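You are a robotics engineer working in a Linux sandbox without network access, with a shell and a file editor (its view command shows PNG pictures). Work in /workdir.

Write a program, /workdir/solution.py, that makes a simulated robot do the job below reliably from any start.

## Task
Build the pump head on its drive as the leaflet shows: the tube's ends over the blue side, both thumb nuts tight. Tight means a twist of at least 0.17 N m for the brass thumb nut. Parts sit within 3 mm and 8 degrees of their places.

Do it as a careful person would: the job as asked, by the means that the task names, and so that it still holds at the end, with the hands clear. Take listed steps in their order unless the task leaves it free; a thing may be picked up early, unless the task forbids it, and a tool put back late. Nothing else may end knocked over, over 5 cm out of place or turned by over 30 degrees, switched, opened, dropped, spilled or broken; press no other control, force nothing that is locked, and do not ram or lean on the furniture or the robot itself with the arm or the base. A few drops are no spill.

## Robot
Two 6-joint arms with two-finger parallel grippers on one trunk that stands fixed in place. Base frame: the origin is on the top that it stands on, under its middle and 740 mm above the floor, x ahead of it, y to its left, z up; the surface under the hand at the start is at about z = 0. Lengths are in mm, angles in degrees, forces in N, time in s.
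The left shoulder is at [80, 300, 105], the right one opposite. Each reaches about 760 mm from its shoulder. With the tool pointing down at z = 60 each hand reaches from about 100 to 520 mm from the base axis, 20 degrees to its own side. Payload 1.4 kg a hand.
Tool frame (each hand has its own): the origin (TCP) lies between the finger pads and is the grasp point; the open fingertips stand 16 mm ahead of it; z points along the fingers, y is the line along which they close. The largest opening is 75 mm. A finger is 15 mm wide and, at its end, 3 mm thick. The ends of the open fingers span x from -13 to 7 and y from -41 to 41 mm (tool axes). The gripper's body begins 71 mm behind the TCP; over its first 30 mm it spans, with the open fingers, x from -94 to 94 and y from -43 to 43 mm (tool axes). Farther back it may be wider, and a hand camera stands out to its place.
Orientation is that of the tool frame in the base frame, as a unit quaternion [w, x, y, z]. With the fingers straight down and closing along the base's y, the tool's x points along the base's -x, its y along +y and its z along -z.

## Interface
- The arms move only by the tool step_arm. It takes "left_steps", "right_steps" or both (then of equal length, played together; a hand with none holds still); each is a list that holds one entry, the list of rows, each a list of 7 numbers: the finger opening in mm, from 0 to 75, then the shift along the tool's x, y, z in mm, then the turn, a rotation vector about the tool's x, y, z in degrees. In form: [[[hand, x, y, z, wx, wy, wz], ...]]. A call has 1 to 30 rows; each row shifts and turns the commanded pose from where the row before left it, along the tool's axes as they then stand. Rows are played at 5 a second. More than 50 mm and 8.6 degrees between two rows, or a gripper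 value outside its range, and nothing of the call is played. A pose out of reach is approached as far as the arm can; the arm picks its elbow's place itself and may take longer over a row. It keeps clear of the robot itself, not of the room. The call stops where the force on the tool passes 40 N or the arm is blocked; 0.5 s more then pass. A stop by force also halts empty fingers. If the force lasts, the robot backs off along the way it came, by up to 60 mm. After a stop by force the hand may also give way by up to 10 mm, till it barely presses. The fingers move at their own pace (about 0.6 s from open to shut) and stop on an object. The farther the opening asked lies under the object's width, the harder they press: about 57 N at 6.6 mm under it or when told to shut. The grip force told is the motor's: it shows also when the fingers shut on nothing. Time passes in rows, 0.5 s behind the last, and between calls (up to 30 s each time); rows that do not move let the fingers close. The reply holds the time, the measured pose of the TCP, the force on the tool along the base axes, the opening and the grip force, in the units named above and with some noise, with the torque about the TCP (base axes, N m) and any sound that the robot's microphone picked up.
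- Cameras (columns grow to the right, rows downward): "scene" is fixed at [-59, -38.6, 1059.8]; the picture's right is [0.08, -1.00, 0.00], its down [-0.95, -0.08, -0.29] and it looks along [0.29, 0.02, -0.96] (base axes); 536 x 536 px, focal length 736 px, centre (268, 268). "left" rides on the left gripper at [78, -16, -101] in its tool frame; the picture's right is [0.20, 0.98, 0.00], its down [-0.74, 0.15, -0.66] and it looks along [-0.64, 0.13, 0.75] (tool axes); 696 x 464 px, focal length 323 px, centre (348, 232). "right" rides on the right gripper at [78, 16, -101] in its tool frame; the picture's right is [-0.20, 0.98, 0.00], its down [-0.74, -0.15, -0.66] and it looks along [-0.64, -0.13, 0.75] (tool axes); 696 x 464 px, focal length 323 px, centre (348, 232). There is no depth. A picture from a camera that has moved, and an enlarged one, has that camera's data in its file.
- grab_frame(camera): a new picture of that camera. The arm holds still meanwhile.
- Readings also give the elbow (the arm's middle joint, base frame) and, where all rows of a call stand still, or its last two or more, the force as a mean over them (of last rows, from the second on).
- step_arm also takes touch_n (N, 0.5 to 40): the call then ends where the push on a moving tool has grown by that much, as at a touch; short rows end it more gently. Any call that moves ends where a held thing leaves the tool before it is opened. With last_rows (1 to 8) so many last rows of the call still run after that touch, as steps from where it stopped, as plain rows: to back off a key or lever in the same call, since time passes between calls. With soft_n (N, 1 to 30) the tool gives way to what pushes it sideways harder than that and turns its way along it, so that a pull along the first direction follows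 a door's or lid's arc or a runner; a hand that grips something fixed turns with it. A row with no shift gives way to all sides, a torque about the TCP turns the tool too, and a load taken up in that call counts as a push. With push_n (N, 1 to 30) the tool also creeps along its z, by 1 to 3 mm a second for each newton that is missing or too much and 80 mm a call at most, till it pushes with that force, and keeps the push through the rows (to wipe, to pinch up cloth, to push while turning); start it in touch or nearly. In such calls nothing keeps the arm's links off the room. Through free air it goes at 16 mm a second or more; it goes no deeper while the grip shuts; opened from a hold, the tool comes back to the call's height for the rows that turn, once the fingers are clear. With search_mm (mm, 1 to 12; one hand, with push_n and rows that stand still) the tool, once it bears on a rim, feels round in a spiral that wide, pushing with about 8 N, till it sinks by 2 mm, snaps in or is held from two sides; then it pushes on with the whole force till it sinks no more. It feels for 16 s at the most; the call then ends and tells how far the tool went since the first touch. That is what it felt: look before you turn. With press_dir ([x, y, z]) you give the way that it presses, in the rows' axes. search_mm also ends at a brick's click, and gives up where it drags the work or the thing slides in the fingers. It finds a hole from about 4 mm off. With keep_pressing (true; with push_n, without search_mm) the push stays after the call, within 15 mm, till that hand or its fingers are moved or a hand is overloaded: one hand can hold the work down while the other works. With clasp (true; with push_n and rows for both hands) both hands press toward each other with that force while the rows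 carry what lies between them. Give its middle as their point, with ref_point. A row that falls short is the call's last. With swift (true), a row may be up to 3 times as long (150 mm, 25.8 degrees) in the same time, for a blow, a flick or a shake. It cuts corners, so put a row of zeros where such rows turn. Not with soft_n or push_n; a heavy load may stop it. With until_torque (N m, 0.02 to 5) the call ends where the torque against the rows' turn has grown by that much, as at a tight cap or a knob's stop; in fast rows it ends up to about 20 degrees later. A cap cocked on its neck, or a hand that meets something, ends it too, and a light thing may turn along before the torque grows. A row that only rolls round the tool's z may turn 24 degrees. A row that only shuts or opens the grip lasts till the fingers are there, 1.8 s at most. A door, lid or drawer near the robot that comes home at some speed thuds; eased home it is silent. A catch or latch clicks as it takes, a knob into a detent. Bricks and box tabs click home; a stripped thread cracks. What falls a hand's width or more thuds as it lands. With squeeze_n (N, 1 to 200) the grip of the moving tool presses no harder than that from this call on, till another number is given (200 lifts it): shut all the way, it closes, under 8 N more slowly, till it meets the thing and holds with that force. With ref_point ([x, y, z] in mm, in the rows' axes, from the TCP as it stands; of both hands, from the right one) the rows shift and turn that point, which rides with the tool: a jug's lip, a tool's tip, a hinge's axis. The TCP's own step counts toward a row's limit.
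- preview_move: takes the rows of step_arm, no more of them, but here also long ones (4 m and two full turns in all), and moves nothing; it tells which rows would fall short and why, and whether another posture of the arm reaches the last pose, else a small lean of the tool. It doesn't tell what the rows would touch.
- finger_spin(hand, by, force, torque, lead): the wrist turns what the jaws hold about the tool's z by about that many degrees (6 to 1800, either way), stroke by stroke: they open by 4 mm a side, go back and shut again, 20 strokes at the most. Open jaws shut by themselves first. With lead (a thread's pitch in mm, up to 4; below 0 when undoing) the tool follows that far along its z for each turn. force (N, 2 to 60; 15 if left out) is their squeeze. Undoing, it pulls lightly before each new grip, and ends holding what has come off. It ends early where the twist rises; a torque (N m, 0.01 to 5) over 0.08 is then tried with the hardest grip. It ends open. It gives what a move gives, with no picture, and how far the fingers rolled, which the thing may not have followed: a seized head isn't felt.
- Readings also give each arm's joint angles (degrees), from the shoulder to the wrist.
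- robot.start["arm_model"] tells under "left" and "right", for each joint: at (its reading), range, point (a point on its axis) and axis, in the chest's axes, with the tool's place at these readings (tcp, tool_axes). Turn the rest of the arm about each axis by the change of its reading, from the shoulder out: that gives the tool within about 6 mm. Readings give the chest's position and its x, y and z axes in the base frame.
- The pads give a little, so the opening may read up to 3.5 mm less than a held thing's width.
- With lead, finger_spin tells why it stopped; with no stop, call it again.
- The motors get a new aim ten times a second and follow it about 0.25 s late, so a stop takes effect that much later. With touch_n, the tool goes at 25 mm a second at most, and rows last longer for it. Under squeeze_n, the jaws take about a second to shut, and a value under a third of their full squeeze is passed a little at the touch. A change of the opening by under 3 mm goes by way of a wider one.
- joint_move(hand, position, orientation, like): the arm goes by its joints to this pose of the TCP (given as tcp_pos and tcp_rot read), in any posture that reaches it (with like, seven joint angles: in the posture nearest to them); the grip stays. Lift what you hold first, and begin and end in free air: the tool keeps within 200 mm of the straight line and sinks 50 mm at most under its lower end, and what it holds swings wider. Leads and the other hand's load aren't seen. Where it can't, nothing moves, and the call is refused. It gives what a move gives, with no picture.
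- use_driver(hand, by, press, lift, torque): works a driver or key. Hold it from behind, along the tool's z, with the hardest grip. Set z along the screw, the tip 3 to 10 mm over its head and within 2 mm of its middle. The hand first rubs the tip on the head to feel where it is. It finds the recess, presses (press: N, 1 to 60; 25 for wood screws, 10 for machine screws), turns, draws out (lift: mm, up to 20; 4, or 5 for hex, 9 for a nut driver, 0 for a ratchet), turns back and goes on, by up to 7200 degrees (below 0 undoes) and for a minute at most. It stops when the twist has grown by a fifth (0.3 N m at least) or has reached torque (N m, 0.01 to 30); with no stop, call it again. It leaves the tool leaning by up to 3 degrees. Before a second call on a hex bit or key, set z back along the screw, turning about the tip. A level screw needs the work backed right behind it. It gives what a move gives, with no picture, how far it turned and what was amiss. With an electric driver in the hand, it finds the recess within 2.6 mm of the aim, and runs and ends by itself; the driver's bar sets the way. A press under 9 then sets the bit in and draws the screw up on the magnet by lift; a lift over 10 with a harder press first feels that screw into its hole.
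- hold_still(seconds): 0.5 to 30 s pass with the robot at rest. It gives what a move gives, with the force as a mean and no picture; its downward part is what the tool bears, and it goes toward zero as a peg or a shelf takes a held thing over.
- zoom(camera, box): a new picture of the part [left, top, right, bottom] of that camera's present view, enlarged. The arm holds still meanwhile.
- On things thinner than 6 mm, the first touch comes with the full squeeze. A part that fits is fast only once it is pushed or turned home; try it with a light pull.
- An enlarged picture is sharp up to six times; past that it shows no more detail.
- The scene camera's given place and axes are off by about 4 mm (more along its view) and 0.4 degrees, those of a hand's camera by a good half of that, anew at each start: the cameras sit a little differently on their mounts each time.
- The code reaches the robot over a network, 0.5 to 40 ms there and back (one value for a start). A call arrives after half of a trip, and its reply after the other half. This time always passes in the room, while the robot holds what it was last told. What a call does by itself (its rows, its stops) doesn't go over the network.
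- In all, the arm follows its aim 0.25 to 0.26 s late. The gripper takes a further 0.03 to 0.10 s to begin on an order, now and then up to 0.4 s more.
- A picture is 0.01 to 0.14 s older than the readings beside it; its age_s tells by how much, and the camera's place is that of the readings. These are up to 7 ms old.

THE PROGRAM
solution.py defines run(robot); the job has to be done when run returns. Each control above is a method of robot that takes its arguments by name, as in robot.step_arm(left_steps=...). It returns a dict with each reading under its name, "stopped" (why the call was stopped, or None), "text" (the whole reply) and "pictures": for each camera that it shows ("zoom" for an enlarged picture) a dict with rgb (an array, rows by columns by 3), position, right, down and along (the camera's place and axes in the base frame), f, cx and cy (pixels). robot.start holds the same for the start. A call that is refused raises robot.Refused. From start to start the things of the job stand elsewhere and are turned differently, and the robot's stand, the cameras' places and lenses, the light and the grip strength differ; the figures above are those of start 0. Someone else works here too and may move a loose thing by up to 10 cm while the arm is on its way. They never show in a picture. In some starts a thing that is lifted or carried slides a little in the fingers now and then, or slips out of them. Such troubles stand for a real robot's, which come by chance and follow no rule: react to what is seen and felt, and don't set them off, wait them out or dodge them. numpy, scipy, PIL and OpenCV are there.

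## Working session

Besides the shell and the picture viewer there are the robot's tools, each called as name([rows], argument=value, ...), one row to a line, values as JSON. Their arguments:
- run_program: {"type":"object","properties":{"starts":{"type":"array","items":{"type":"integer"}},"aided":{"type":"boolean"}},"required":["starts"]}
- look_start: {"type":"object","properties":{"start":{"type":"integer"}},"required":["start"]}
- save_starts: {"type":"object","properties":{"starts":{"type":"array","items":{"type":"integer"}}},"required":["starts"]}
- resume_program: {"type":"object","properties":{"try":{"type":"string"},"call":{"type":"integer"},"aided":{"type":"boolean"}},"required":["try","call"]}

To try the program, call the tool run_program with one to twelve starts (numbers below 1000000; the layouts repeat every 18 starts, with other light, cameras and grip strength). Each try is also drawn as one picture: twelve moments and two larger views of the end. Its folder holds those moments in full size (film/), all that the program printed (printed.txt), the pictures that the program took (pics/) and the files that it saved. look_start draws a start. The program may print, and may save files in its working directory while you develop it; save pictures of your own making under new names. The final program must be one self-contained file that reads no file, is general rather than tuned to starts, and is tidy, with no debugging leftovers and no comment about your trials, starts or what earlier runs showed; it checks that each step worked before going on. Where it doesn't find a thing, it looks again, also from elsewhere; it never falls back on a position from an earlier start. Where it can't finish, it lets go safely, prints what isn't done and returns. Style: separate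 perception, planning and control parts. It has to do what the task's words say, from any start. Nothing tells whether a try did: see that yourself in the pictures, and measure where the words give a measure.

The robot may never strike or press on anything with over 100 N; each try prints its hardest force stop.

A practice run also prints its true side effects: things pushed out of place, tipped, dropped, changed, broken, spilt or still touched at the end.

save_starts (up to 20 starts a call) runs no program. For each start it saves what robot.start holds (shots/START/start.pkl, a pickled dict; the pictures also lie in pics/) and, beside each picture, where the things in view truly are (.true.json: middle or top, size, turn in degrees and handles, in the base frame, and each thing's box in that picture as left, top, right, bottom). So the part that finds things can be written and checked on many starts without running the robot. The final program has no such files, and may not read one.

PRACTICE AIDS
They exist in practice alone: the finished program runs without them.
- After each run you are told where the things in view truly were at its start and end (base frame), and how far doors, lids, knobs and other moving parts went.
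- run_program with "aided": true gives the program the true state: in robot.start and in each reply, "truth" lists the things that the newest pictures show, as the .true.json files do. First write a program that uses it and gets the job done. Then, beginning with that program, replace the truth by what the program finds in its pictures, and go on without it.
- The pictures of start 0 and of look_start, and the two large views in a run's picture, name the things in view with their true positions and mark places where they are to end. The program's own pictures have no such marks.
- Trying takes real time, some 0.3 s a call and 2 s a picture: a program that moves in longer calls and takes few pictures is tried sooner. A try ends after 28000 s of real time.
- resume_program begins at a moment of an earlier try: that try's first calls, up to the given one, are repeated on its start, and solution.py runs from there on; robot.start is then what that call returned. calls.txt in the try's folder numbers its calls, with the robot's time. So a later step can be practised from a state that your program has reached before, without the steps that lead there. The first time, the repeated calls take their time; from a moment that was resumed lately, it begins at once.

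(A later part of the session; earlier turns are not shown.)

run_program(starts=[72,73,74,76,77,81,82,83,84,85,86,89])

```text
start 72: the program ran to its end; ended at 1082 s after 647 calls; force stops 0; side effects: none; picture: runs/035_start72/film.png
truly, at the start (base frame, mm): spare pump drive middle [244.0, 62.0, 53.0], turned -18.0 degrees; pump rotor middle [189.0, 279.0, 19.0], turned -38.0 degrees; pump roller middle [102.0, 37.0, 8.0], turned -170.0 degrees; pump roller middle [416.0, 263.0, 8.0], turned 169.0 degrees; pump roller middle [413.0, 85.0, 8.0], turned -126.0 degrees; roller keeper disc middle [322.0, 226.0, 18.0], turned -109.0 degrees; tube track middle [201.0, -152.0, 23.0], turned -135.0 degrees; pump head cover middle [341.0, -248.0, 28.0], turned -99.0 degrees; brass thumb nut middle [402.0, -63.0, 8.0], turned 148.0 degrees; brass thumb nut middle [464.0, -249.0, 8.0], turned -98.0 degrees; rotor parts board middle [290.0, 274.0, 8.0], turned -89.0 degrees; pump housing board middle [269.0, -237.0, 8.0], turned -99.0 degrees; yellow spill cloth middle [476.0, 484.0, 21.0], its own corners [[498.0, 519.0, 3.0], [463.0, 588.0, 14.0], [392.0, 454.0, 3.0], [527.0, 362.0, 3.0]], 36% lying open; white spill cloth middle [289.0, 508.0, 18.0], its own corners [[362.0, 527.0, 3.0], [244.0, 467.0, 3.0], [165.0, 573.0, 3.0], [405.0, 571.0, 3.0]], 45% lying open; pump leaflet middle [558.0, 44.0, 133.0], turned -95.0 degrees
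truly, at the end (base frame, mm): spare pump drive middle [245.0, 64.0, 53.0], turned -18.0 degrees; pump rotor middle [245.0, 65.0, 74.0], turned -140.0 degrees; pump roller middle [251.0, 82.0, 74.0], turned 177.0 degrees; pump roller middle [228.0, 62.0, 74.0], turned -121.0 degrees; roller keeper disc middle [245.0, 65.0, 86.0], turned -140.0 degrees; tube track middle [243.0, 59.0, 75.0], turned -18.0 degrees; pump head cover middle [245.0, 65.0, 103.0], turned -18.0 degrees; brass thumb nut middle [194.0, 81.0, 104.0], turned -118.0 degrees; brass thumb nut middle [297.0, 48.0, 104.0], turned -13.0 degrees; rotor parts board middle [290.0, 274.0, 8.0], turned -89.0 degrees; pump housing board middle [269.0, -237.0, 8.0], turned -99.0 degrees; yellow spill cloth middle [476.0, 484.0, 21.0], its own corners [[498.0, 519.0, 3.0], [463.0, 588.0, 14.0], [392.0, 454.0, 3.0], [527.0, 362.0, 3.0]], 36% lying open; pump leaflet middle [558.0, 44.0, 133.0], turned -95.0 degrees
155 SETBACK in pick the fingers do not get down beside the roller
647 cpu 79 sim 1081.8

start 73: the program ran to its end; ended at 1006 s after 611 calls; force stops 0; side effects: none; picture: runs/035_start73/film.png
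truly, at the start (base frame, mm): spare pump drive middle [261.0, -36.0, 53.0], turned -77.0 degrees; pump rotor middle [148.0, 262.0, 16.0], turned 6.0 degrees; pump roller middle [142.0, -82.0, 8.0], turned -27.0 degrees; pump roller middle [147.0, 35.0, 8.0], turned 170.0 degrees; pump roller middle [404.0, -49.0, 8.0], turned -108.0 degrees; roller keeper disc middle [320.0, 153.0, 18.0], turned -119.0 degrees; tube track middle [228.0, -274.0, 23.0], turned -89.0 degrees; pump head cover middle [397.0, -327.0, 25.0], turned -127.0 degrees; brass thumb nut middle [113.0, -203.0, 8.0], turned -135.0 degrees; brass thumb nut middle [219.0, -436.0, 8.0], turned -140.0 degrees; pump housing board middle [289.0, -273.0, 8.0], turned -89.0 degrees; rotor parts board middle [296.0, 206.0, 8.0], turned -99.0 degrees; yellow spill cloth middle [476.0, 434.0, 21.0], its own corners [[498.0, 469.0, 3.0], [463.0, 538.0, 14.0], [392.0, 404.0, 3.0], [527.0, 312.0, 3.0]], 36% lying open; white spill cloth middle [289.0, 458.0, 18.0], its own corners [[362.0, 477.0, 3.0], [244.0, 417.0, 3.0], [165.0, 523.0, 3.0], [405.0, 521.0, 3.0]], 45% lying open; pump leaflet middle [555.0, -16.0, 133.0], turned -94.0 degrees
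truly, at the end (base frame, mm): spare pump drive middle [261.0, -36.0, 53.0], turned -77.0 degrees; pump rotor middle [260.0, -36.0, 74.0], turned 44.0 degrees; roller keeper disc middle [260.0, -35.0, 86.0], turned 164.0 degrees; tube track middle [254.0, -37.0, 75.0], turned -77.0 degrees; pump head cover middle [261.0, -36.0, 103.0], turned -77.0 degrees; brass thumb nut middle [272.0, -89.0, 104.0], turned -106.0 degrees; brass thumb nut middle [249.0, 17.0, 104.0], turned -66.0 degrees; pump housing board middle [289.0, -273.0, 8.0], turned -89.0 degrees; white spill cloth middle [289.0, 458.0, 18.0], its own corners [[362.0, 477.0, 3.0], [244.0, 417.0, 3.0], [165.0, 523.0, 3.0], [405.0, 521.0, 3.0]], 45% lying open; rotor parts board middle [296.0, 206.0, 8.0], turned -99.0 degrees; yellow spill cloth middle [476.0, 434.0, 21.0], its own corners [[498.0, 469.0, 3.0], [463.0, 538.0, 14.0], [392.0, 404.0, 3.0], [527.0, 312.0, 3.0]], 36% lying open
611 cpu 73 sim 1006.0

start 74: the program ran to its end; ended at 1218 s after 727 calls; force stops 0; side effects: none; picture: runs/035_start74/film.png
truly, at the start (base frame, mm): spare pump drive middle [343.0, 147.0, 53.0], turned 155.0 degrees; pump rotor middle [171.0, 398.0, 16.0], turned -36.0 degrees; pump roller middle [414.0, 316.0, 8.0], turned 89.0 degrees; pump roller middle [396.0, 269.0, 8.0], turned 172.0 degrees; pump roller middle [173.0, 191.0, 8.0], turned 171.0 degrees; roller keeper disc middle [317.0, 319.0, 18.0], turned -110.0 degrees; tube track middle [-11.0, -119.0, 17.0], turned -71.0 degrees; pump head cover middle [282.0, -1.0, 15.0], turned 2.0 degrees; brass thumb nut middle [325.0, -282.0, 8.0], turned -90.0 degrees; brass thumb nut middle [339.0, -223.0, 14.0], turned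 31.0 degrees; rotor parts board middle [285.0, 367.0, 8.0], turned -90.0 degrees; pump housing board middle [290.0, -129.0, 8.0], turned -83.0 degrees; pump leaflet middle [574.0, 135.0, 133.0], turned -87.0 degrees; yellow spill cloth middle [476.0, 584.0, 21.0], its own corners [[498.0, 619.0, 3.0], [463.0, 688.0, 14.0], [392.0, 554.0, 3.0], [527.0, 462.0, 3.0]], 36% lying open
truly, at the end (base frame, mm): spare pump drive middle [343.0, 148.0, 53.0], turned 155.0 degrees; pump rotor middle [343.0, 148.0, 74.0], turned 153.0 degrees; roller keeper disc middle [343.0, 148.0, 86.0], turned 153.0 degrees; tube track middle [346.0, 154.0, 75.0], turned 156.0 degrees; pump head cover middle [343.0, 148.0, 103.0], turned -25.0 degrees; brass thumb nut middle [392.0, 125.0, 104.0], turned 44.0 degrees; brass thumb nut middle [294.0, 170.0, 104.0], turned 145.0 degrees; rotor parts board middle [282.0, 367.0, 8.0], turned -90.0 degrees; pump housing board middle [290.0, -129.0, 8.0], turned -83.0 degrees; pump leaflet middle [574.0, 135.0, 133.0], turned -87.0 degrees; yellow spill cloth middle [476.0, 584.0, 21.0], its own corners [[498.0, 619.0, 3.0], [463.0, 688.0, 14.0], [392.0, 554.0, 3.0], [527.0, 462.0, 3.0]], 36% lying open
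228 SETBACK in travel the right arm was stopped on its way: stopped in row 7 (right hand): the arm was blocked (forearm on something outside); the commanded pose is now the measured one
727 cpu 138 sim 1217.6

start 76: the program ran to its end; ended at 1055 s after 622 calls; force stops 0; side effects: none; picture: runs/035_start76/film.png
truly, at the start (base frame, mm): spare pump drive middle [183.0, -136.0, 53.0], turned -155.0 degrees; pump rotor middle [202.0, 65.0, 16.0], turned 100.0 degrees; pump roller middle [470.0, 181.0, 8.0], turned -59.0 degrees; pump roller middle [336.0, -172.0, 8.0], turned 120.0 degrees; pump roller middle [64.0, 50.0, 8.0], turned -20.0 degrees; roller keeper disc middle [342.0, 58.0, 18.0], turned -112.0 degrees; tube track middle [84.0, -534.0, 17.0], turned 17.0 degrees; pump head cover middle [394.0, -472.0, 18.0], turned -8.0 degrees; brass thumb nut middle [347.0, -93.0, 8.0], turned 137.0 degrees; white spill cloth middle [339.0, 358.0, 18.0], its own corners [[412.0, 377.0, 3.0], [294.0, 317.0, 3.0], [215.0, 423.0, 3.0], [455.0, 421.0, 3.0]], 45% lying open; pump housing board middle [349.0, -394.0, 8.0], turned -81.0 degrees; yellow spill cloth middle [526.0, 334.0, 21.0], its own corners [[548.0, 369.0, 3.0], [513.0, 438.0, 14.0], [442.0, 304.0, 3.0], [577.0, 212.0, 3.0]], 36% lying open; rotor parts board middle [312.0, 107.0, 8.0], turned -92.0 degrees; pump leaflet middle [627.0, -115.0, 133.0], turned -88.0 degrees; folded teal scrub top middle [169.0, 636.0, 29.0], turned -89.0 degrees; folded teal scrub top middle [186.0, 641.0, 9.0], turned -91.0 degrees
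truly, at the end (base frame, mm): spare pump drive middle [183.0, -137.0, 53.0], turned -155.0 degrees; pump roller middle [191.0, -153.0, 74.0], turned 118.0 degrees; roller keeper disc middle [183.0, -137.0, 86.0], turned -153.0 degrees; tube track middle [180.0, -132.0, 75.0], turned -155.0 degrees; pump head cover middle [183.0, -137.0, 103.0], turned 25.0 degrees; brass thumb nut middle [232.0, -114.0, 104.0], turned 148.0 degrees; brass thumb nut middle [134.0, -160.0, 104.0], turned -81.0 degrees; white spill cloth middle [339.0, 358.0, 18.0], its own corners [[412.0, 377.0, 3.0], [294.0, 317.0, 3.0], [215.0, 423.0, 3.0], [455.0, 421.0, 3.0]], 45% lying open; pump housing board middle [349.0, -394.0, 8.0], turned -81.0 degrees; rotor parts board middle [312.0, 107.0, 8.0], turned -92.0 degrees; yellow spill cloth middle [526.0, 334.0, 21.0], its own corners [[548.0, 369.0, 3.0], [513.0, 438.0, 14.0], [442.0, 304.0, 3.0], [577.0, 212.0, 3.0]], 36% lying open; folded teal scrub top middle [169.0, 636.0, 29.0], turned -89.0 degrees; folded teal scrub top middle [186.0, 641.0, 9.0], turned -91.0 degrees
622 cpu 81 sim 1054.9

start 77: the program ran to its end; ended at 440 s after 323 calls; force stops 0; side effects: none; picture: runs/035_start77/film.png
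truly, at the start (base frame, mm): spare pump drive middle [299.0, 66.0, 53.0], turned 99.0 degrees; pump rotor middle [195.0, 257.0, 16.0], turned 126.0 degrees; pump roller middle [140.0, 159.0, 8.0], turned -64.0 degrees; pump roller middle [206.0, 387.0, 8.0], turned 114.0 degrees; pump roller middle [198.0, 21.0, 8.0], turned 18.0 degrees; roller keeper disc middle [370.0, 262.0, 18.0], turned -107.0 degrees; tube track middle [284.0, -177.0, 23.0], turned -80.0 degrees; pump head cover middle [443.0, -250.0, 20.0], turned -93.0 degrees; brass thumb nut middle [287.0, -348.0, 8.0], turned -60.0 degrees; brass thumb nut middle [112.0, -183.0, 8.0], turned -102.0 degrees; rotor parts board middle [336.0, 309.0, 8.0], turned -87.0 degrees; pump housing board middle [345.0, -166.0, 8.0], turned -80.0 degrees; white spill cloth middle [339.0, 558.0, 18.0], its own corners [[412.0, 577.0, 3.0], [294.0, 517.0, 3.0], [215.0, 623.0, 3.0], [455.0, 621.0, 3.0]], 45% lying open; yellow spill cloth middle [526.0, 534.0, 21.0], its own corners [[548.0, 569.0, 3.0], [513.0, 638.0, 14.0], [442.0, 504.0, 3.0], [577.0, 412.0, 3.0]], 36% lying open; pump leaflet middle [623.0, 81.0, 133.0], turned -89.0 degrees
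truly, at the end (base frame, mm): spare pump drive middle [338.0, 53.0, 53.0], turned 74.0 degrees; pump rotor middle [284.0, 3.0, 74.0], turned 69.0 degrees; pump roller middle [352.0, 48.0, 66.0], turned -126.0 degrees; pump roller middle [368.0, 38.0, 67.0], turned -31.0 degrees; pump roller middle [352.0, 68.0, 66.0], turned -9.0 degrees; roller keeper disc middle [370.0, 262.0, 18.0], turned -107.0 degrees; tube track middle [284.0, -177.0, 23.0], turned -80.0 degrees; pump head cover middle [443.0, -250.0, 20.0], turned -93.0 degrees; brass thumb nut middle [287.0, -348.0, 8.0], turned -60.0 degrees; brass thumb nut middle [112.0, -183.0, 8.0], turned -102.0 degrees; rotor parts board middle [336.0, 309.0, 8.0], turned -87.0 degrees; pump housing board middle [345.0, -166.0, 8.0], turned -80.0 degrees; white spill cloth middle [339.0, 558.0, 18.0], its own corners [[412.0, 577.0, 3.0], [294.0, 517.0, 3.0], [215.0, 623.0, 3.0], [455.0, 621.0, 3.0]], 45% lying open; yellow spill cloth middle [526.0, 534.0, 21.0], its own corners [[548.0, 569.0, 3.0], [513.0, 638.0, 14.0], [442.0, 504.0, 3.0], [577.0, 412.0, 3.0]], 36% lying open
99 SETBACK in insert the roller does not sit right
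145 SETBACK in insert the roller does not sit right
191 SETBACK in see_placed the roller is not where it was
239 SETBACK in insert the roller does not sit right
266 SETBACK in pick the fingers do not get down beside the roller
290 SETBACK in pick the fingers do not get down beside the roller
317 SETBACK in pick the fingers do not get down beside the roller
Not done: rollers and all after it, because the fingers do not get down beside the roller.
323 cpu 106 sim 439.5

start 81: the program ran to its end; ended at 1365 s after 1145 calls; force stops 0; side effects: none; picture: runs/035_start81/film.png
truly, at the start (base frame, mm): spare pump drive middle [231.0, -32.0, 53.0], turned 179.0 degrees; pump rotor middle [202.0, 285.0, 19.0], turned 94.0 degrees; pump roller middle [457.0, 63.0, 8.0], turned 101.0 degrees; pump roller middle [446.0, -61.0, 8.0], turned -110.0 degrees; pump roller middle [368.0, 32.0, 8.0], turned -135.0 degrees; roller keeper disc middle [346.0, 161.0, 18.0], turned -107.0 degrees; tube track middle [213.0, -467.0, 17.0], turned -45.0 degrees; pump head cover middle [442.0, -353.0, 23.0], turned 17.0 degrees; brass thumb nut middle [362.0, -22.0, 8.0], turned 173.0 degrees; pump housing board middle [343.0, -293.0, 8.0], turned -87.0 degrees; rotor parts board middle [311.0, 207.0, 8.0], turned -87.0 degrees; white spill cloth middle [339.0, 458.0, 18.0], its own corners [[412.0, 477.0, 3.0], [294.0, 417.0, 3.0], [215.0, 523.0, 3.0], [455.0, 521.0, 3.0]], 45% lying open; yellow spill cloth middle [526.0, 434.0, 21.0], its own corners [[548.0, 469.0, 3.0], [513.0, 538.0, 14.0], [442.0, 404.0, 3.0], [577.0, 312.0, 3.0]], 36% lying open; pump leaflet middle [615.0, -21.0, 133.0], turned -87.0 degrees
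truly, at the end (base frame, mm): spare pump drive middle [231.0, -33.0, 53.0], turned 180.0 degrees; roller keeper disc middle [231.0, -34.0, 86.0], turned -60.0 degrees; tube track middle [231.0, -27.0, 75.0], turned 180.0 degrees; pump head cover middle [231.0, -34.0, 104.0], turned 180.0 degrees; brass thumb nut middle [285.0, -34.0, 104.0], turned -137.0 degrees; pump housing board middle [343.0, -293.0, 8.0], turned -87.0 degrees; rotor parts board middle [311.0, 207.0, 8.0], turned -87.0 degrees; white spill cloth middle [339.0, 458.0, 18.0], its own corners [[412.0, 477.0, 3.0], [294.0, 417.0, 3.0], [215.0, 523.0, 3.0], [455.0, 521.0, 3.0]], 45% lying open; yellow spill cloth middle [526.0, 434.0, 21.0], its own corners [[548.0, 469.0, 3.0], [513.0, 538.0, 14.0], [442.0, 404.0, 3.0], [577.0, 312.0, 3.0]], 36% lying open
truly, parts that move: white sample box right side turns from 90 (shut) to 0 (open) degrees: 0 at the start, 0 to 0 on the way, 0 at the end; white sample box right back ear turns from 90 (shut) to 0 (open) degrees: 0 at the start, 0 to 0 on the way, 0 at the end
333 SETBACK in see_held the nut is not in the hand as it should be
510 SETBACK in pick the nut is not where it was
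570 SETBACK in see_placed the nut is not where it was
682 SETBACK in plan no nut can be found
802 SETBACK in see_loose the nut is not where it was
914 SETBACK in plan no nut can be found
1028 SETBACK in plan no nut can be found
1140 SETBACK in plan no nut can be found
Not done: nuts and all after it, because no nut can be found.
1145 cpu 227 sim 1365.0

start 82: the program ran to its end; ended at 1153 s after 690 calls; force stops 0; side effects: none; picture: runs/035_start82/film.png
truly, at the start (base frame, mm): spare pump drive middle [439.0, 74.0, 53.0], turned -91.0 degrees; pump rotor middle [325.0, 339.0, 27.0], turned -143.0 degrees; pump roller middle [262.0, 98.0, 8.0], turned -161.0 degrees; pump roller middle [73.0, 85.0, 8.0], turned -42.0 degrees; pump roller middle [362.0, -69.0, 8.0], turned -8.0 degrees; roller keeper disc middle [352.0, 226.0, 18.0], turned -109.0 degrees; tube track middle [120.0, -87.0, 17.0], turned 83.0 degrees; pump head cover middle [190.0, -395.0, 12.0], turned 178.0 degrees; brass thumb nut middle [308.0, -141.0, 14.0], turned 167.0 degrees; brass thumb nut middle [233.0, 2.0, 8.0], turned 0.0 degrees; rotor parts board middle [319.0, 273.0, 8.0], turned -89.0 degrees; pump housing board middle [335.0, -233.0, 8.0], turned -90.0 degrees; white spill cloth middle [339.0, 508.0, 18.0], its own corners [[412.0, 527.0, 3.0], [294.0, 467.0, 3.0], [215.0, 573.0, 3.0], [455.0, 571.0, 3.0]], 45% lying open; yellow spill cloth middle [526.0, 484.0, 21.0], its own corners [[548.0, 519.0, 3.0], [513.0, 588.0, 14.0], [442.0, 454.0, 3.0], [577.0, 362.0, 3.0]], 36% lying open; pump leaflet middle [622.0, 26.0, 133.0], turned -91.0 degrees
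truly, at the end (base frame, mm): spare pump drive middle [439.0, 74.0, 53.0], turned -91.0 degrees; pump rotor middle [439.0, 74.0, 74.0], turned 149.0 degrees; roller keeper disc middle [439.0, 73.0, 86.0], turned 29.0 degrees; tube track middle [433.0, 74.0, 75.0], turned -91.0 degrees; pump head cover middle [439.0, 75.0, 103.0], turned -91.0 degrees; brass thumb nut middle [438.0, 20.0, 104.0], turned -118.0 degrees; brass thumb nut middle [440.0, 128.0, 104.0], turned 52.0 degrees; rotor parts board middle [319.0, 273.0, 8.0], turned -89.0 degrees; pump housing board middle [335.0, -233.0, 8.0], turned -90.0 degrees; white spill cloth middle [339.0, 508.0, 18.0], its own corners [[412.0, 527.0, 3.0], [294.0, 467.0, 3.0], [215.0, 573.0, 3.0], [455.0, 571.0, 3.0]], 45% lying open; yellow spill cloth middle [526.0, 484.0, 21.0], its own corners [[548.0, 519.0, 3.0], [513.0, 588.0, 14.0], [442.0, 454.0, 3.0], [577.0, 362.0, 3.0]], 36% lying open
690 cpu 95 sim 1152.8

start 83: the program ran to its end; ended at 1081 s after 671 calls; force stops 0; side effects: none; picture: runs/035_start83/film.png
truly, at the start (base frame, mm): spare pump drive middle [217.0, -3.0, 53.0], turned 174.0 degrees; pump rotor middle [414.0, 304.0, 20.0], turned -95.0 degrees; pump roller middle [457.0, 73.0, 8.0], turned -7.0 degrees; pump roller middle [353.0, 66.0, 8.0], turned -173.0 degrees; pump roller middle [282.0, 278.0, 14.0], turned 69.0 degrees; roller keeper disc middle [380.0, 157.0, 18.0], turned -116.0 degrees; tube track middle [258.0, -199.0, 21.0], turned -45.0 degrees; pump head cover middle [208.0, -413.0, 17.0], turned 147.0 degrees; brass thumb nut middle [429.0, -117.0, 8.0], turned 72.0 degrees; brass thumb nut middle [335.0, -397.0, 14.0], turned -11.0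 degrees; pump housing board middle [332.0, -302.0, 8.0], turned -87.0 degrees; rotor parts board middle [353.0, 208.0, 8.0], turned -96.0 degrees; white spill cloth middle [339.0, 458.0, 18.0], its own corners [[412.0, 477.0, 3.0], [294.0, 417.0, 3.0], [215.0, 523.0, 3.0], [455.0, 521.0, 3.0]], 45% lying open; yellow spill cloth middle [526.0, 434.0, 21.0], its own corners [[548.0, 469.0, 3.0], [513.0, 538.0, 14.0], [442.0, 404.0, 3.0], [577.0, 312.0, 3.0]], 36% lying open; pump leaflet middle [619.0, -15.0, 133.0], turned -92.0 degrees
truly, at the end (base frame, mm): spare pump drive middle [217.0, -4.0, 53.0], turned 174.0 degrees; pump rotor middle [217.0, -3.0, 74.0], turned 176.0 degrees; pump roller middle [233.0, 4.0, 74.0], turned 86.0 degrees; pump roller middle [215.0, -21.0, 74.0], turned -25.0 degrees; roller keeper disc middle [217.0, -3.0, 86.0], turned -64.0 degrees; tube track middle [217.0, 3.0, 75.0], turned 174.0 degrees; pump head cover middle [217.0, -4.0, 103.0], turned 174.0 degrees; brass thumb nut middle [271.0, -10.0, 104.0], turned 140.0 degrees; pump housing board middle [331.0, -306.0, 8.0], turned -88.0 degrees; white spill cloth middle [339.0, 458.0, 18.0], its own corners [[412.0, 477.0, 3.0], [294.0, 417.0, 3.0], [215.0, 523.0, 3.0], [455.0, 521.0, 3.0]], 45% lying open; rotor parts board middle [349.0, 208.0, 8.0], turned -94.0 degrees; yellow spill cloth middle [526.0, 434.0, 21.0], its own corners [[548.0, 469.0, 3.0], [513.0, 538.0, 14.0], [442.0, 404.0, 3.0], [577.0, 312.0, 3.0]], 36% lying open
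truly, parts that move: white sample box right side turns from 90 (shut) to 0 (open) degrees: 0 at the start, 0 to 0 on the way, 0 at the end
456 SETBACK in travel the right arm was stopped on its way: stopped in row 23 (right hand): the held thing left the tool; the commanded pose is now the measured one
671 cpu 92 sim 1081.4

start 84: the program ran to its end; ended at 1136 s after 655 calls; force stops 0; side effects: none; picture: runs/035_start84/film.png
truly, at the start (base frame, mm): spare pump drive middle [391.0, 39.0, 53.0], turned 23.0 degrees; pump rotor middle [314.0, 424.0, 20.0], turned 96.0 degrees; pump roller middle [406.0, 184.0, 8.0], turned 101.0 degrees; pump roller middle [135.0, 207.0, 8.0], turned -8.0 degrees; pump roller middle [180.0, 147.0, 8.0], turned -111.0 degrees; roller keeper disc middle [367.0, 269.0, 18.0], turned -110.0 degrees; tube track middle [194.0, -212.0, 22.0], turned 177.0 degrees; pump head cover middle [182.0, 45.0, 12.0], turned 104.0 degrees; brass thumb nut middle [264.0, 158.0, 8.0], turned -67.0 degrees; brass thumb nut middle [204.0, -352.0, 8.0], turned 54.0 degrees; rotor parts board middle [335.0, 317.0, 8.0], turned -90.0 degrees; pump housing board middle [319.0, -191.0, 8.0], turned -94.0 degrees; white spill cloth middle [339.0, 558.0, 18.0], its own corners [[412.0, 577.0, 3.0], [294.0, 517.0, 3.0], [215.0, 623.0, 3.0], [455.0, 621.0, 3.0]], 45% lying open; yellow spill cloth middle [526.0, 534.0, 21.0], its own corners [[548.0, 569.0, 3.0], [513.0, 638.0, 14.0], [442.0, 504.0, 3.0], [577.0, 412.0, 3.0]], 36% lying open; pump leaflet middle [624.0, 97.0, 133.0], turned -91.0 degrees
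truly, at the end (base frame, mm): spare pump drive middle [389.0, 42.0, 53.0], turned 23.0 degrees; pump rotor middle [389.0, 42.0, 74.0], turned 142.0 degrees; roller keeper disc middle [389.0, 42.0, 86.0], turned -99.0 degrees; tube track middle [391.0, 36.0, 75.0], turned 22.0 degrees; pump head cover middle [388.0, 42.0, 103.0], turned 22.0 degrees; brass thumb nut middle [339.0, 21.0, 104.0], turned -69.0 degrees; brass thumb nut middle [439.0, 62.0, 104.0], turned -117.0 degrees; rotor parts board middle [335.0, 317.0, 8.0], turned -90.0 degrees; pump housing board middle [319.0, -191.0, 8.0], turned -94.0 degrees; white spill cloth middle [339.0, 558.0, 18.0], its own corners [[412.0, 577.0, 3.0], [294.0, 517.0, 3.0], [215.0, 623.0, 3.0], [455.0, 621.0, 3.0]], 45% lying open; yellow spill cloth middle [526.0, 534.0, 21.0], its own corners [[548.0, 569.0, 3.0], [513.0, 638.0, 14.0], [442.0, 504.0, 3.0], [577.0, 412.0, 3.0]], 36% lying open
655 cpu 105 sim 1135.7

start 85: the program ran to its end; ended at 1006 s after 608 calls; force stops 0; side effects: none; picture: runs/035_start85/film.png
truly, at the start (base frame, mm): spare pump drive middle [325.0, 136.0, 53.0], turned -161.0 degrees; pump rotor middle [178.0, 220.0, 16.0], turned -60.0 degrees; pump roller middle [451.0, 265.0, 8.0], turned 172.0 degrees; pump roller middle [379.0, 278.0, 8.0], turned 92.0 degrees; pump roller middle [209.0, 358.0, 8.0], turned 151.0 degrees; roller keeper disc middle [367.0, 369.0, 18.0], turned -110.0 degrees; tube track middle [177.0, -60.0, 21.0], turned -115.0 degrees; pump head cover middle [400.0, -107.0, 28.0], turned 162.0 degrees; brass thumb nut middle [459.0, 70.0, 8.0], turned -130.0 degrees; brass thumb nut middle [126.0, 145.0, 8.0], turned 36.0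 degrees; rotor parts board middle [335.0, 417.0, 8.0], turned -90.0 degrees; pump leaflet middle [620.0, 195.0, 133.0], turned -93.0 degrees; pump housing board middle [318.0, -76.0, 8.0], turned -94.0 degrees; yellow spill cloth middle [526.0, 634.0, 21.0], its own corners [[548.0, 669.0, 3.0], [513.0, 738.0, 14.0], [442.0, 604.0, 3.0], [577.0, 512.0, 3.0]], 36% lying open; white spill cloth middle [339.0, 658.0, 18.0], its own corners [[412.0, 677.0, 3.0], [294.0, 617.0, 3.0], [215.0, 723.0, 3.0], [455.0, 721.0, 3.0]], 45% lying open
truly, at the end (base frame, mm): spare pump drive middle [325.0, 137.0, 53.0], turned -161.0 degrees; pump rotor middle [325.0, 138.0, 74.0], turned -41.0 degrees; roller keeper disc middle [325.0, 137.0, 86.0], turned -41.0 degrees; tube track middle [323.0, 143.0, 75.0], turned -161.0 degrees; pump head cover middle [326.0, 137.0, 103.0], turned -161.0 degrees; brass thumb nut middle [274.0, 119.0, 104.0], turned -62.0 degrees; brass thumb nut middle [376.0, 155.0, 104.0], turned 80.0 degrees; rotor parts board middle [335.0, 417.0, 8.0], turned -90.0 degrees; pump housing board middle [318.0, -76.0, 8.0], turned -94.0 degrees; white spill cloth middle [339.0, 658.0, 18.0], its own corners [[412.0, 677.0, 3.0], [294.0, 617.0, 3.0], [215.0, 723.0, 3.0], [455.0, 721.0, 3.0]], 45% lying open; pump leaflet middle [620.0, 195.0, 133.0], turned -93.0 degrees
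608 cpu 70 sim 1005.9

start 86: the program ran to its end; ended at 1086 s after 702 calls; force stops 0; side effects: none; picture: runs/035_start86/film.png
truly, at the start (base frame, mm): spare pump drive middle [318.0, -134.0, 53.0], turned -154.0 degrees; pump rotor middle [459.0, 5.0, 16.0], turned -54.0 degrees; pump roller middle [86.0, 164.0, 8.0], turned -68.0 degrees; pump roller middle [164.0, -148.0, 8.0], turned -13.0 degrees; pump roller middle [414.0, 145.0, 9.0], turned -91.0 degrees; roller keeper disc middle [348.0, 62.0, 18.0], turned -110.0 degrees; tube track middle [276.0, -404.0, 23.0], turned -90.0 degrees; pump head cover middle [443.0, -429.0, 28.0], turned -36.0 degrees; brass thumb nut middle [97.0, -519.0, 8.0], turned 28.0 degrees; brass thumb nut middle [475.0, -198.0, 8.0], turned -46.0 degrees; white spill cloth middle [339.0, 358.0, 18.0], its own corners [[412.0, 377.0, 3.0], [294.0, 317.0, 3.0], [215.0, 423.0, 3.0], [455.0, 421.0, 3.0]], 45% lying open; yellow spill cloth middle [526.0, 334.0, 21.0], its own corners [[548.0, 369.0, 3.0], [513.0, 438.0, 14.0], [442.0, 304.0, 3.0], [577.0, 212.0, 3.0]], 36% lying open; pump housing board middle [337.0, -404.0, 8.0], turned -90.0 degrees; rotor parts board middle [317.0, 110.0, 8.0], turned -90.0 degrees; pump leaflet middle [613.0, -93.0, 133.0], turned -89.0 degrees
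truly, at the end (base frame, mm): spare pump drive middle [319.0, -134.0, 53.0], turned -154.0 degrees; pump rotor middle [319.0, -133.0, 74.0], turned -154.0 degrees; pump roller middle [301.0, -132.0, 74.0], turned -123.0 degrees; pump roller middle [329.0, -118.0, 74.0], turned -31.0 degrees; pump roller middle [326.0, -150.0, 74.0], turned 129.0 degrees; roller keeper disc middle [319.0, -133.0, 86.0], turned -34.0 degrees; tube track middle [315.0, -128.0, 75.0], turned -154.0 degrees; pump head cover middle [319.0, -133.0, 103.0], turned 26.0 degrees; brass thumb nut middle [367.0, -110.0, 104.0], turned 141.0 degrees; brass thumb nut middle [270.0, -157.0, 104.0], turned -94.0 degrees; white spill cloth middle [339.0, 358.0, 18.0], its own corners [[412.0, 377.0, 3.0], [294.0, 317.0, 3.0], [215.0, 423.0, 3.0], [455.0, 421.0, 3.0]], 45% lying open; pump housing board middle [337.0, -404.0, 8.0], turned -90.0 degrees; rotor parts board middle [317.0, 110.0, 8.0], turned -90.0 degrees; yellow spill cloth middle [526.0, 334.0, 21.0], its own corners [[548.0, 369.0, 3.0], [513.0, 438.0, 14.0], [442.0, 304.0, 3.0], [577.0, 212.0, 3.0]], 36% lying open
187 SETBACK in pick the roller cannot be grasped as it lies
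702 cpu 103 sim 1086.1

start 89: the program ran to its end; ended at 1146 s after 755 calls; force stops 0; side effects: none; picture: runs/035_start89/film.png
truly, at the start (base frame, mm): spare pump drive middle [233.0, -216.0, 53.0], turned 166.0 degrees; pump rotor middle [289.0, 154.0, 22.0], turned -19.0 degrees; pump roller middle [148.0, -110.0, 8.0], turned -133.0 degrees; pump roller middle [80.0, -139.0, 8.0], turned -37.0 degrees; pump roller middle [47.0, -83.0, 8.0], turned -137.0 degrees; roller keeper disc middle [317.0, 19.0, 18.0], turned -110.0 degrees; tube track middle [369.0, -451.0, 23.0], turned 136.0 degrees; pump head cover middle [91.0, -460.0, 12.0], turned -111.0 degrees; brass thumb nut middle [368.0, -193.0, 8.0], turned 122.0 degrees; brass thumb nut middle [352.0, -336.0, 14.0], turned -172.0 degrees; yellow spill cloth middle [476.0, 284.0, 21.0], its own corners [[498.0, 319.0, 3.0], [463.0, 388.0, 14.0], [392.0, 254.0, 3.0], [527.0, 162.0, 3.0]], 36% lying open; white spill cloth middle [289.0, 308.0, 18.0], its own corners [[362.0, 327.0, 3.0], [244.0, 267.0, 3.0], [165.0, 373.0, 3.0], [405.0, 371.0, 3.0]], 45% lying open; pump housing board middle [291.0, -429.0, 8.0], turned -87.0 degrees; pump leaflet middle [582.0, -160.0, 133.0], turned -91.0 degrees; rotor parts board middle [285.0, 67.0, 8.0], turned -90.0 degrees; folded teal scrub top middle [119.0, 586.0, 29.0], turned -89.0 degrees
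truly, at the end (base frame, mm): spare pump drive middle [233.0, -216.0, 53.0], turned 166.0 degrees; pump rotor middle [233.0, -215.0, 74.0], turned 166.0 degrees; roller keeper disc middle [233.0, -215.0, 86.0], turned 167.0 degrees; tube track middle [235.0, -209.0, 75.0], turned 167.0 degrees; pump head cover middle [233.0, -215.0, 103.0], turned -13.0 degrees; brass thumb nut middle [286.0, -228.0, 104.0], turned 157.0 degrees; brass thumb nut middle [181.0, -203.0, 104.0], turned -80.0 degrees; white spill cloth middle [289.0, 308.0, 18.0], its own corners [[362.0, 327.0, 3.0], [244.0, 267.0, 3.0], [165.0, 373.0, 3.0], [405.0, 371.0, 3.0]], 45% lying open; pump housing board middle [292.0, -429.0, 8.0], turned -87.0 degrees; yellow spill cloth middle [476.0, 284.0, 21.0], its own corners [[498.0, 319.0, 3.0], [463.0, 388.0, 14.0], [392.0, 254.0, 3.0], [527.0, 162.0, 3.0]], 36% lying open; rotor parts board middle [286.0, 68.0, 8.0], turned -90.0 degrees; folded teal scrub top middle [119.0, 586.0, 29.0], turned -89.0 degrees; folded teal scrub top middle [136.0, 591.0, 9.0], turned -91.0 degrees; pump leaflet middle [582.0, -160.0, 133.0], turned -91.0 degrees
146 SETBACK in enter the rotor does not go onto its seat
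755 cpu 142 sim 1146.3
```

```bash
cd /workdir; grep -v -E "choose|examine" runs/035_start77/trace.txt | head -105 | cut -c1-175
```

```text
   0     0s  survey ()
   1     1s   l jump -> [ 0.12  0.52 -0.54 -0.04 -0.    0.24]
   2     3s   r jump -> [ 0.15  0.05 -0.67 -0.84 -0.07  0.79]
   2     3s    search ((leaflet drive rotor roller disc track cover nut) 7)
  12     3s     scan from [ -73.  156. 1052.] cpu 25 ((leaflet[631.6 86.0 3.3] y-88.6 t0.3 drive[305.9 69.3 -1.1] y99.3 t0.0 housing board[352.2 -162.3 0.9] y-80.0 t0.2 rotor 
  13    31s     l travel -> q [-10.  19.  68.  85.  90.  55.] at [418. 323. 183.]
  14    31s       match fingertips s0.84 v1.0 pic14 moved [-1.8  2.5 -1.1 -0.1 -0.   0.1]
  19    31s     scan from [387. 242. 277.] cpu 3 ((roller[210.8 397.0 -0.3] y0.0 t1.9) ())
  19    31s  mount (seat[ 0.  0. 58.])
  19    31s    plan (seat[ 0.  0. 58.])
  19    31s    plan -> (left rotor[201.5 260.3 0.7] y4.8 t7.0 seat[ 0.  0. 58.]) cpu 29
  19    31s   l meet_drive ()
  20    38s     l travel -> q [43. 10. 78. 84. 90.  0.] at [279.  96. 186.]
  21    38s       match fingertips s0.87 v1.0 pic21 moved [ 0.  0.  0. -0. -0.  0.]
  22    38s       hunt drive s0.94 v0.9 pic22 moved [-9.   6.5  2.8 -1.4  0.8 -2.3]
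  22    38s     l see_drive -> bias [-2.19  1.08 -0.56  0.97 -0.53  0.17  1.05 -0.03  0.85]
  23    38s       refine drive s0.93 v1.0 pic23 moved [-0.1 -0.1 -0.1  0.   0.   0. ]
  23    38s     l see_drive -> bias [-2.16  1.08 -0.57  1.   -0.5   0.2   1.04 -0.05  0.87]
  23    38s   l pick (rotor[201.5 260.3 0.7] y4.8 t7.0 seat[ 0.  0. 58.])
  24    41s     l travel -> q [ 15. -26. 135.  64.  94.  26.] at [200. 260.  76.]
  25    41s       hunt rotor s0.64 v0.9 pic25 moved [ 52.9  22.  -13.2   6.2  -8.3 -48.6]
  25    41s       hunt rotor s0.67 v0.8 pic25 moved [ 50.1  28.4   4.3   0.6   1.  -18.5]
  26    41s       refine rotor s0.15 v0.9 pic26 moved [-0.4 -0.1 -0.8 -1.  -0.4 -0.2]
  26    41s       hunt rotor s0.89 v0.8 pic26 moved [ 13.5  12.3   0.5   0.5  -0.9 -33.9]
  26    41s       match rotor board s0.79 v0.5 pic25 moved [-2.9 -8.5 -8.9  0.1 -0.2 -0. ]
  26    41s       match roller s0.79 v1.0 pic25 moved [-3.9  0.4 -3.2  0.2  0.3  0. ]
  26    41s     l see_loose -> rotor[202.0 335.5 0.6] y7.6 t0.7
  27    50s     l slide -> miss [-4.24 -0.84 -0.87] F [-0.2, -0.3, 0.1] T [-0.02, 0.04, 0.0]
  28    52s     l settle -> miss [-2.25 -0.67 -1.86] rot [-0.28  0.73 -0.2 ]
  29    52s       refine rotor s0.19 v1.0 pic29 moved [-0.6  0.6 -0.9  3.3  0.8  1.7]
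  29    52s       hunt rotor s0.89 v1.0 pic29 moved [-3.2  2.  -1.8  0.1  0.4 -0.4]
  30    54s     l settle -> miss [ 0.37 -0.1  -0.26] rot [-0.32  0.38  0.36]
  31    55s     l slide -> miss [-0.62 -0.87  0.3 ] F [0.5, 0.0, 0.4] T [0.01, 0.03, -0.03]
  31    55s     l lower -> 0.3
  33    59s     l slide -> miss [-2.23 -1.44 -6.08] F [-0.8, 0.2, -1.0] T [-0.02, -0.02, -0.03]
  34    59s       refine rotor s0.88 v0.9 pic34 moved [-0.  -0.5  0.1  0.  -0.1 -0. ]
  34    59s     l see_held -> hold [-0.78 -0.1  17.6 ] axis [ -0.07   0.27 -57.3 ] width 48.3
  34    59s   l insert (seat[ 0.  0. 58.])
  34    59s     l enter (seat[ 0.  0. 58.])
  35    62s       l travel -> q [40. 19. 76. 82. 91. 47.] at [306.  70. 145.]
  36    62s         hunt drive s0.89 v0.6 pic36 moved [ 0.4  1.5 -1.3  0.4 -0.1  0. ]
  36    62s       l see_drive -> bias [-2.17  0.92 -0.72  0.95 -0.33  0.17  1.12 -0.16  0.82]
  37    62s         refine rotor s0.83 v0.9 pic37 moved [ 0.   0.  -0.1  0.   0.  -0. ]
  37    62s       l see_held -> hold [-0.8  -0.09 17.66] axis [ -0.09   0.23 -57.3 ] width 48.3
  37    62s       l see_work -> [0.0 -2.1 72.2] y-120.2 t1.1 lag [ 0.08  0.47  0.34 -0.08 -0.1   0.3 ] F [0.3, 0.1, 0.9] T [-0.02, 0.02, 0.02]
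  38    65s       l slide -> miss [-0.52  0.02  0.66] F [0.8, 0.9, 0.9] T [0.04, 0.04, -0.02]
  40    68s       l settle -> miss [-0.05  0.15 -2.26] rot [ 0.11 -0.35 -0.12]
  41    68s         refine drive s0.96 v0.7 pic41 moved [-0.4  0.8  0.2  0.   0.2 -0. ]
  41    68s       l see_drive -> bias [-2.24  1.06 -0.9   1.09 -0.21  0.13  1.2  -0.2   0.69]
  42    68s         refine rotor s0.78 v0.9 pic42 moved [-0.  -0.   0.1  0.   0.   0. ]
  42    68s       l see_held -> hold [-0.76 -0.08 17.6 ] axis [ -0.09   0.23 -57.3 ] width 48.3
  42    68s       l see_work -> [0.5 -0.9 9.6] y-120.1 t0.4 lag [0.12 0.23 0.04 0.21 0.05 0.29] F [0.4, 0.7, -0.1] T [0.01, 0.03, -0.02]
  48    77s       l settle -> miss [ 0.32 -0.95 -1.41] rot [ 0.32 -0.8  -0.2 ]
  50    79s         refine drive s0.95 v0.7 pic50 moved [ 0.4  0.4 -0.1  0.1  0.1 -0. ]
  50    79s       l see_drive -> bias [-2.18  1.13 -1.03  1.12 -0.06  0.24  1.26 -0.33  0.71]
  51    79s         refine rotor s0.83 v0.9 pic51 moved [ 0.   0.  -0.1  0.  -0.  -0. ]
  51    79s       l see_held -> hold [-0.78 -0.08 17.65] axis [ -0.06   0.22 -57.3 ] width 48.3
  51    79s       l see_work -> [-0.2 0.2 0.3] y-120.2 t1.6 lag [ 0.05  0.6   0.03 -0.1  -0.07  0.13] F [-1.2, 1.1, 1.9] T [0.02, -0.09, -0.03]
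  51    79s     l sink ([305.9 69.3 56.9] y-20.7 t0.0)
  51    79s     l release ()
  54    83s       l slide -> miss [ 0.47 -0.04 -5.73] F [-0.1, 0.9, -1.3] T [-0.01, -0.01, -0.01]
  55    83s       refine drive s0.93 v0.8 pic55 moved [ 0.6  0.1  0.4  0.1 -0.2 -0. ]
  55    83s     l see_drive -> bias [-2.16  0.98 -0.76  0.77 -0.11  0.26  1.1  -0.22  0.67]
  56    83s       refine rotor s0.88 v0.9 pic56 moved [ 0.1 -0.5 -0.3 -0.1  0.  -0.3]
  56    83s     l see_placed -> rotor[-0.5 0.2 57.7] y-120.3 t0.1
  56    83s  mount (seat[ 0. 18.  8.])
  56    83s    plan (seat[ 0. 18.  8.])
  56    83s    plan -> (right roller[205.0 23.9 -0.3] y-0.0 t1.1 seat[ 0. 18.  8.]) cpu 39
  57    88s   l travel -> q [ -7. -29. 100.  82.  91.   1.] at [232. 329. 238.]
  57    88s   r meet_drive ()
  58    91s     r travel -> q [56. 28. 55. 85. 90. -0.] at [275.  24. 187.]
  59    91s       match fingertips s0.90 v1.0 pic59 moved [ 1.6 -0.  -3.3 -0.  -0.   0. ]
  60    91s       hunt drive s0.74 v1.0 pic60 moved [ 11.9  -7.7 -30.1  -3.4   9.   -5.1]
  60    91s     r see_drive -> bias [ -8.51  -5.91   3.15   0.27 -12.09 -10.99   0.98  -7.9   -3.62]
  61    91s       refine drive s0.67 v1.0 pic61 moved [-2.9  1.9  2.5 -0.2 -0.1  0.2]
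  61    91s       hunt drive s0.67 v1.0 pic61 moved [-2.9  1.9  2.5 -0.2 -0.1  0.2]
  61    91s     r see_drive -> bias [ -8.39  -5.2    2.8    0.02 -12.05 -10.68   1.19  -7.41  -3.31]
  61    91s   r pick (roller[205.0 23.9 -0.3] y-0.0 t1.1 seat[ 0. 18.  8.])
  62    96s     r travel -> q [ 74.  21.  96.  51.  95. -12.] at [204.  22.  63.]
  63    96s       hunt roller s0.80 v1.0 pic63 moved [ 21.4 -35.7  11.9   2.8   8.3   2.7]
  64    96s       refine roller s0.88 v1.0 pic64 moved [-0.1  0.   0.1  1.  -0.4 -0. ]
  64    96s       match housing board s0.00 v0.0 pic63 moved [-0.  0. -0. -0.  0. -3.]
  64    96s     r see_loose -> roller[225.9 -8.9 -0.2] y-0.1 t9.5
  65    99s     r slide -> miss [-1.39 -0.72 -3.05] F [-0.1, 1.8, -0.1] T [-0.02, 0.0, -0.05]
  66   101s     r settle -> miss [-1.94 -1.65 -3.03] rot [-0.15  0.22  0.15]
  67   101s       refine roller s0.13 v1.0 pic67 moved [-0.3 -0.1 -0.1 -0.7  0.1  0. ]
  67   101s       hunt roller s0.80 v0.8 pic67 moved [-9.7  2.7  9.8  4.7 -1.4  4.8]
  69   104s     r settle -> miss [ 0.17 -0.65 -0.93] rot [-0.62  0.43 -0.16]
  70   106s     r slide -> miss [-0.33  0.37  0.74] F [0.9, 0.2, 0.6] T [-0.01, 0.01, 0.02]
  70   106s     r lower -> 0.7
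  72   109s     r slide -> miss [ -2.45  -3.05 -10.45] F [-0.6, -1.2, -1.4] T [0.04, 0.07, 0.06]
  73   109s       refine roller s0.36 v0.7 pic73 moved [-0.   0.4 -2.7 -4.9  1.8 -0. ]
  73   109s       hunt roller s0.74 v0.7 pic73 moved [-0.3 -0.5 -2.4 -0.7 -0.6  0. ]
  73   109s       refine roller s0.74 v0.7 pic73 moved [ 5.1  0.  -4.  -0.  -0.  -0. ]
  73   109s       refine roller s0.74 v0.7 pic73 moved [ 3.9  0.  -3.1 -0.  -0.1 -0. ]
  73   109s       refine roller s0.73 v0.7 pic73 moved [ 2.8  0.  -2.2 -0.  -0.1  0. ]
  73   109s       refine roller s0.72 v0.7 pic73 moved [ 1.7  0.  -1.2 -0.  -0.1  0. ]
  73   109s       refine roller s0.73 v0.7 pic73 moved [ 0.5  0.  -0.3 -0.  -0.1 -0. ]
  73   109s       refine roller s0.71 v0.7 pic73 moved [-0.6  0.   0.6 -0.  -0.1  0. ]
  73   109s       refine roller s0.71 v0.7 pic73 moved [-1.8  0.   1.5 -0.  -0.1 -0. ]
  73   109s       refine roller s0.71 v0.7 pic73 moved [-2.9  0.   2.4 -0.  -0.1  0. ]
  73   109s       refine roller s0.71 v0.7 pic73 moved [-4.1  0.   3.3 -0.  -0.1  0. ]
  73   109s     r see_held -> hold [ 5.15  0.   24.36] axis [-20.33   0.01 -53.57] width 17.7
  73   109s   r insert (seat[ 0. 18.  8.])
  73   109s     r enter (seat[ 0. 18.  8.])
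```

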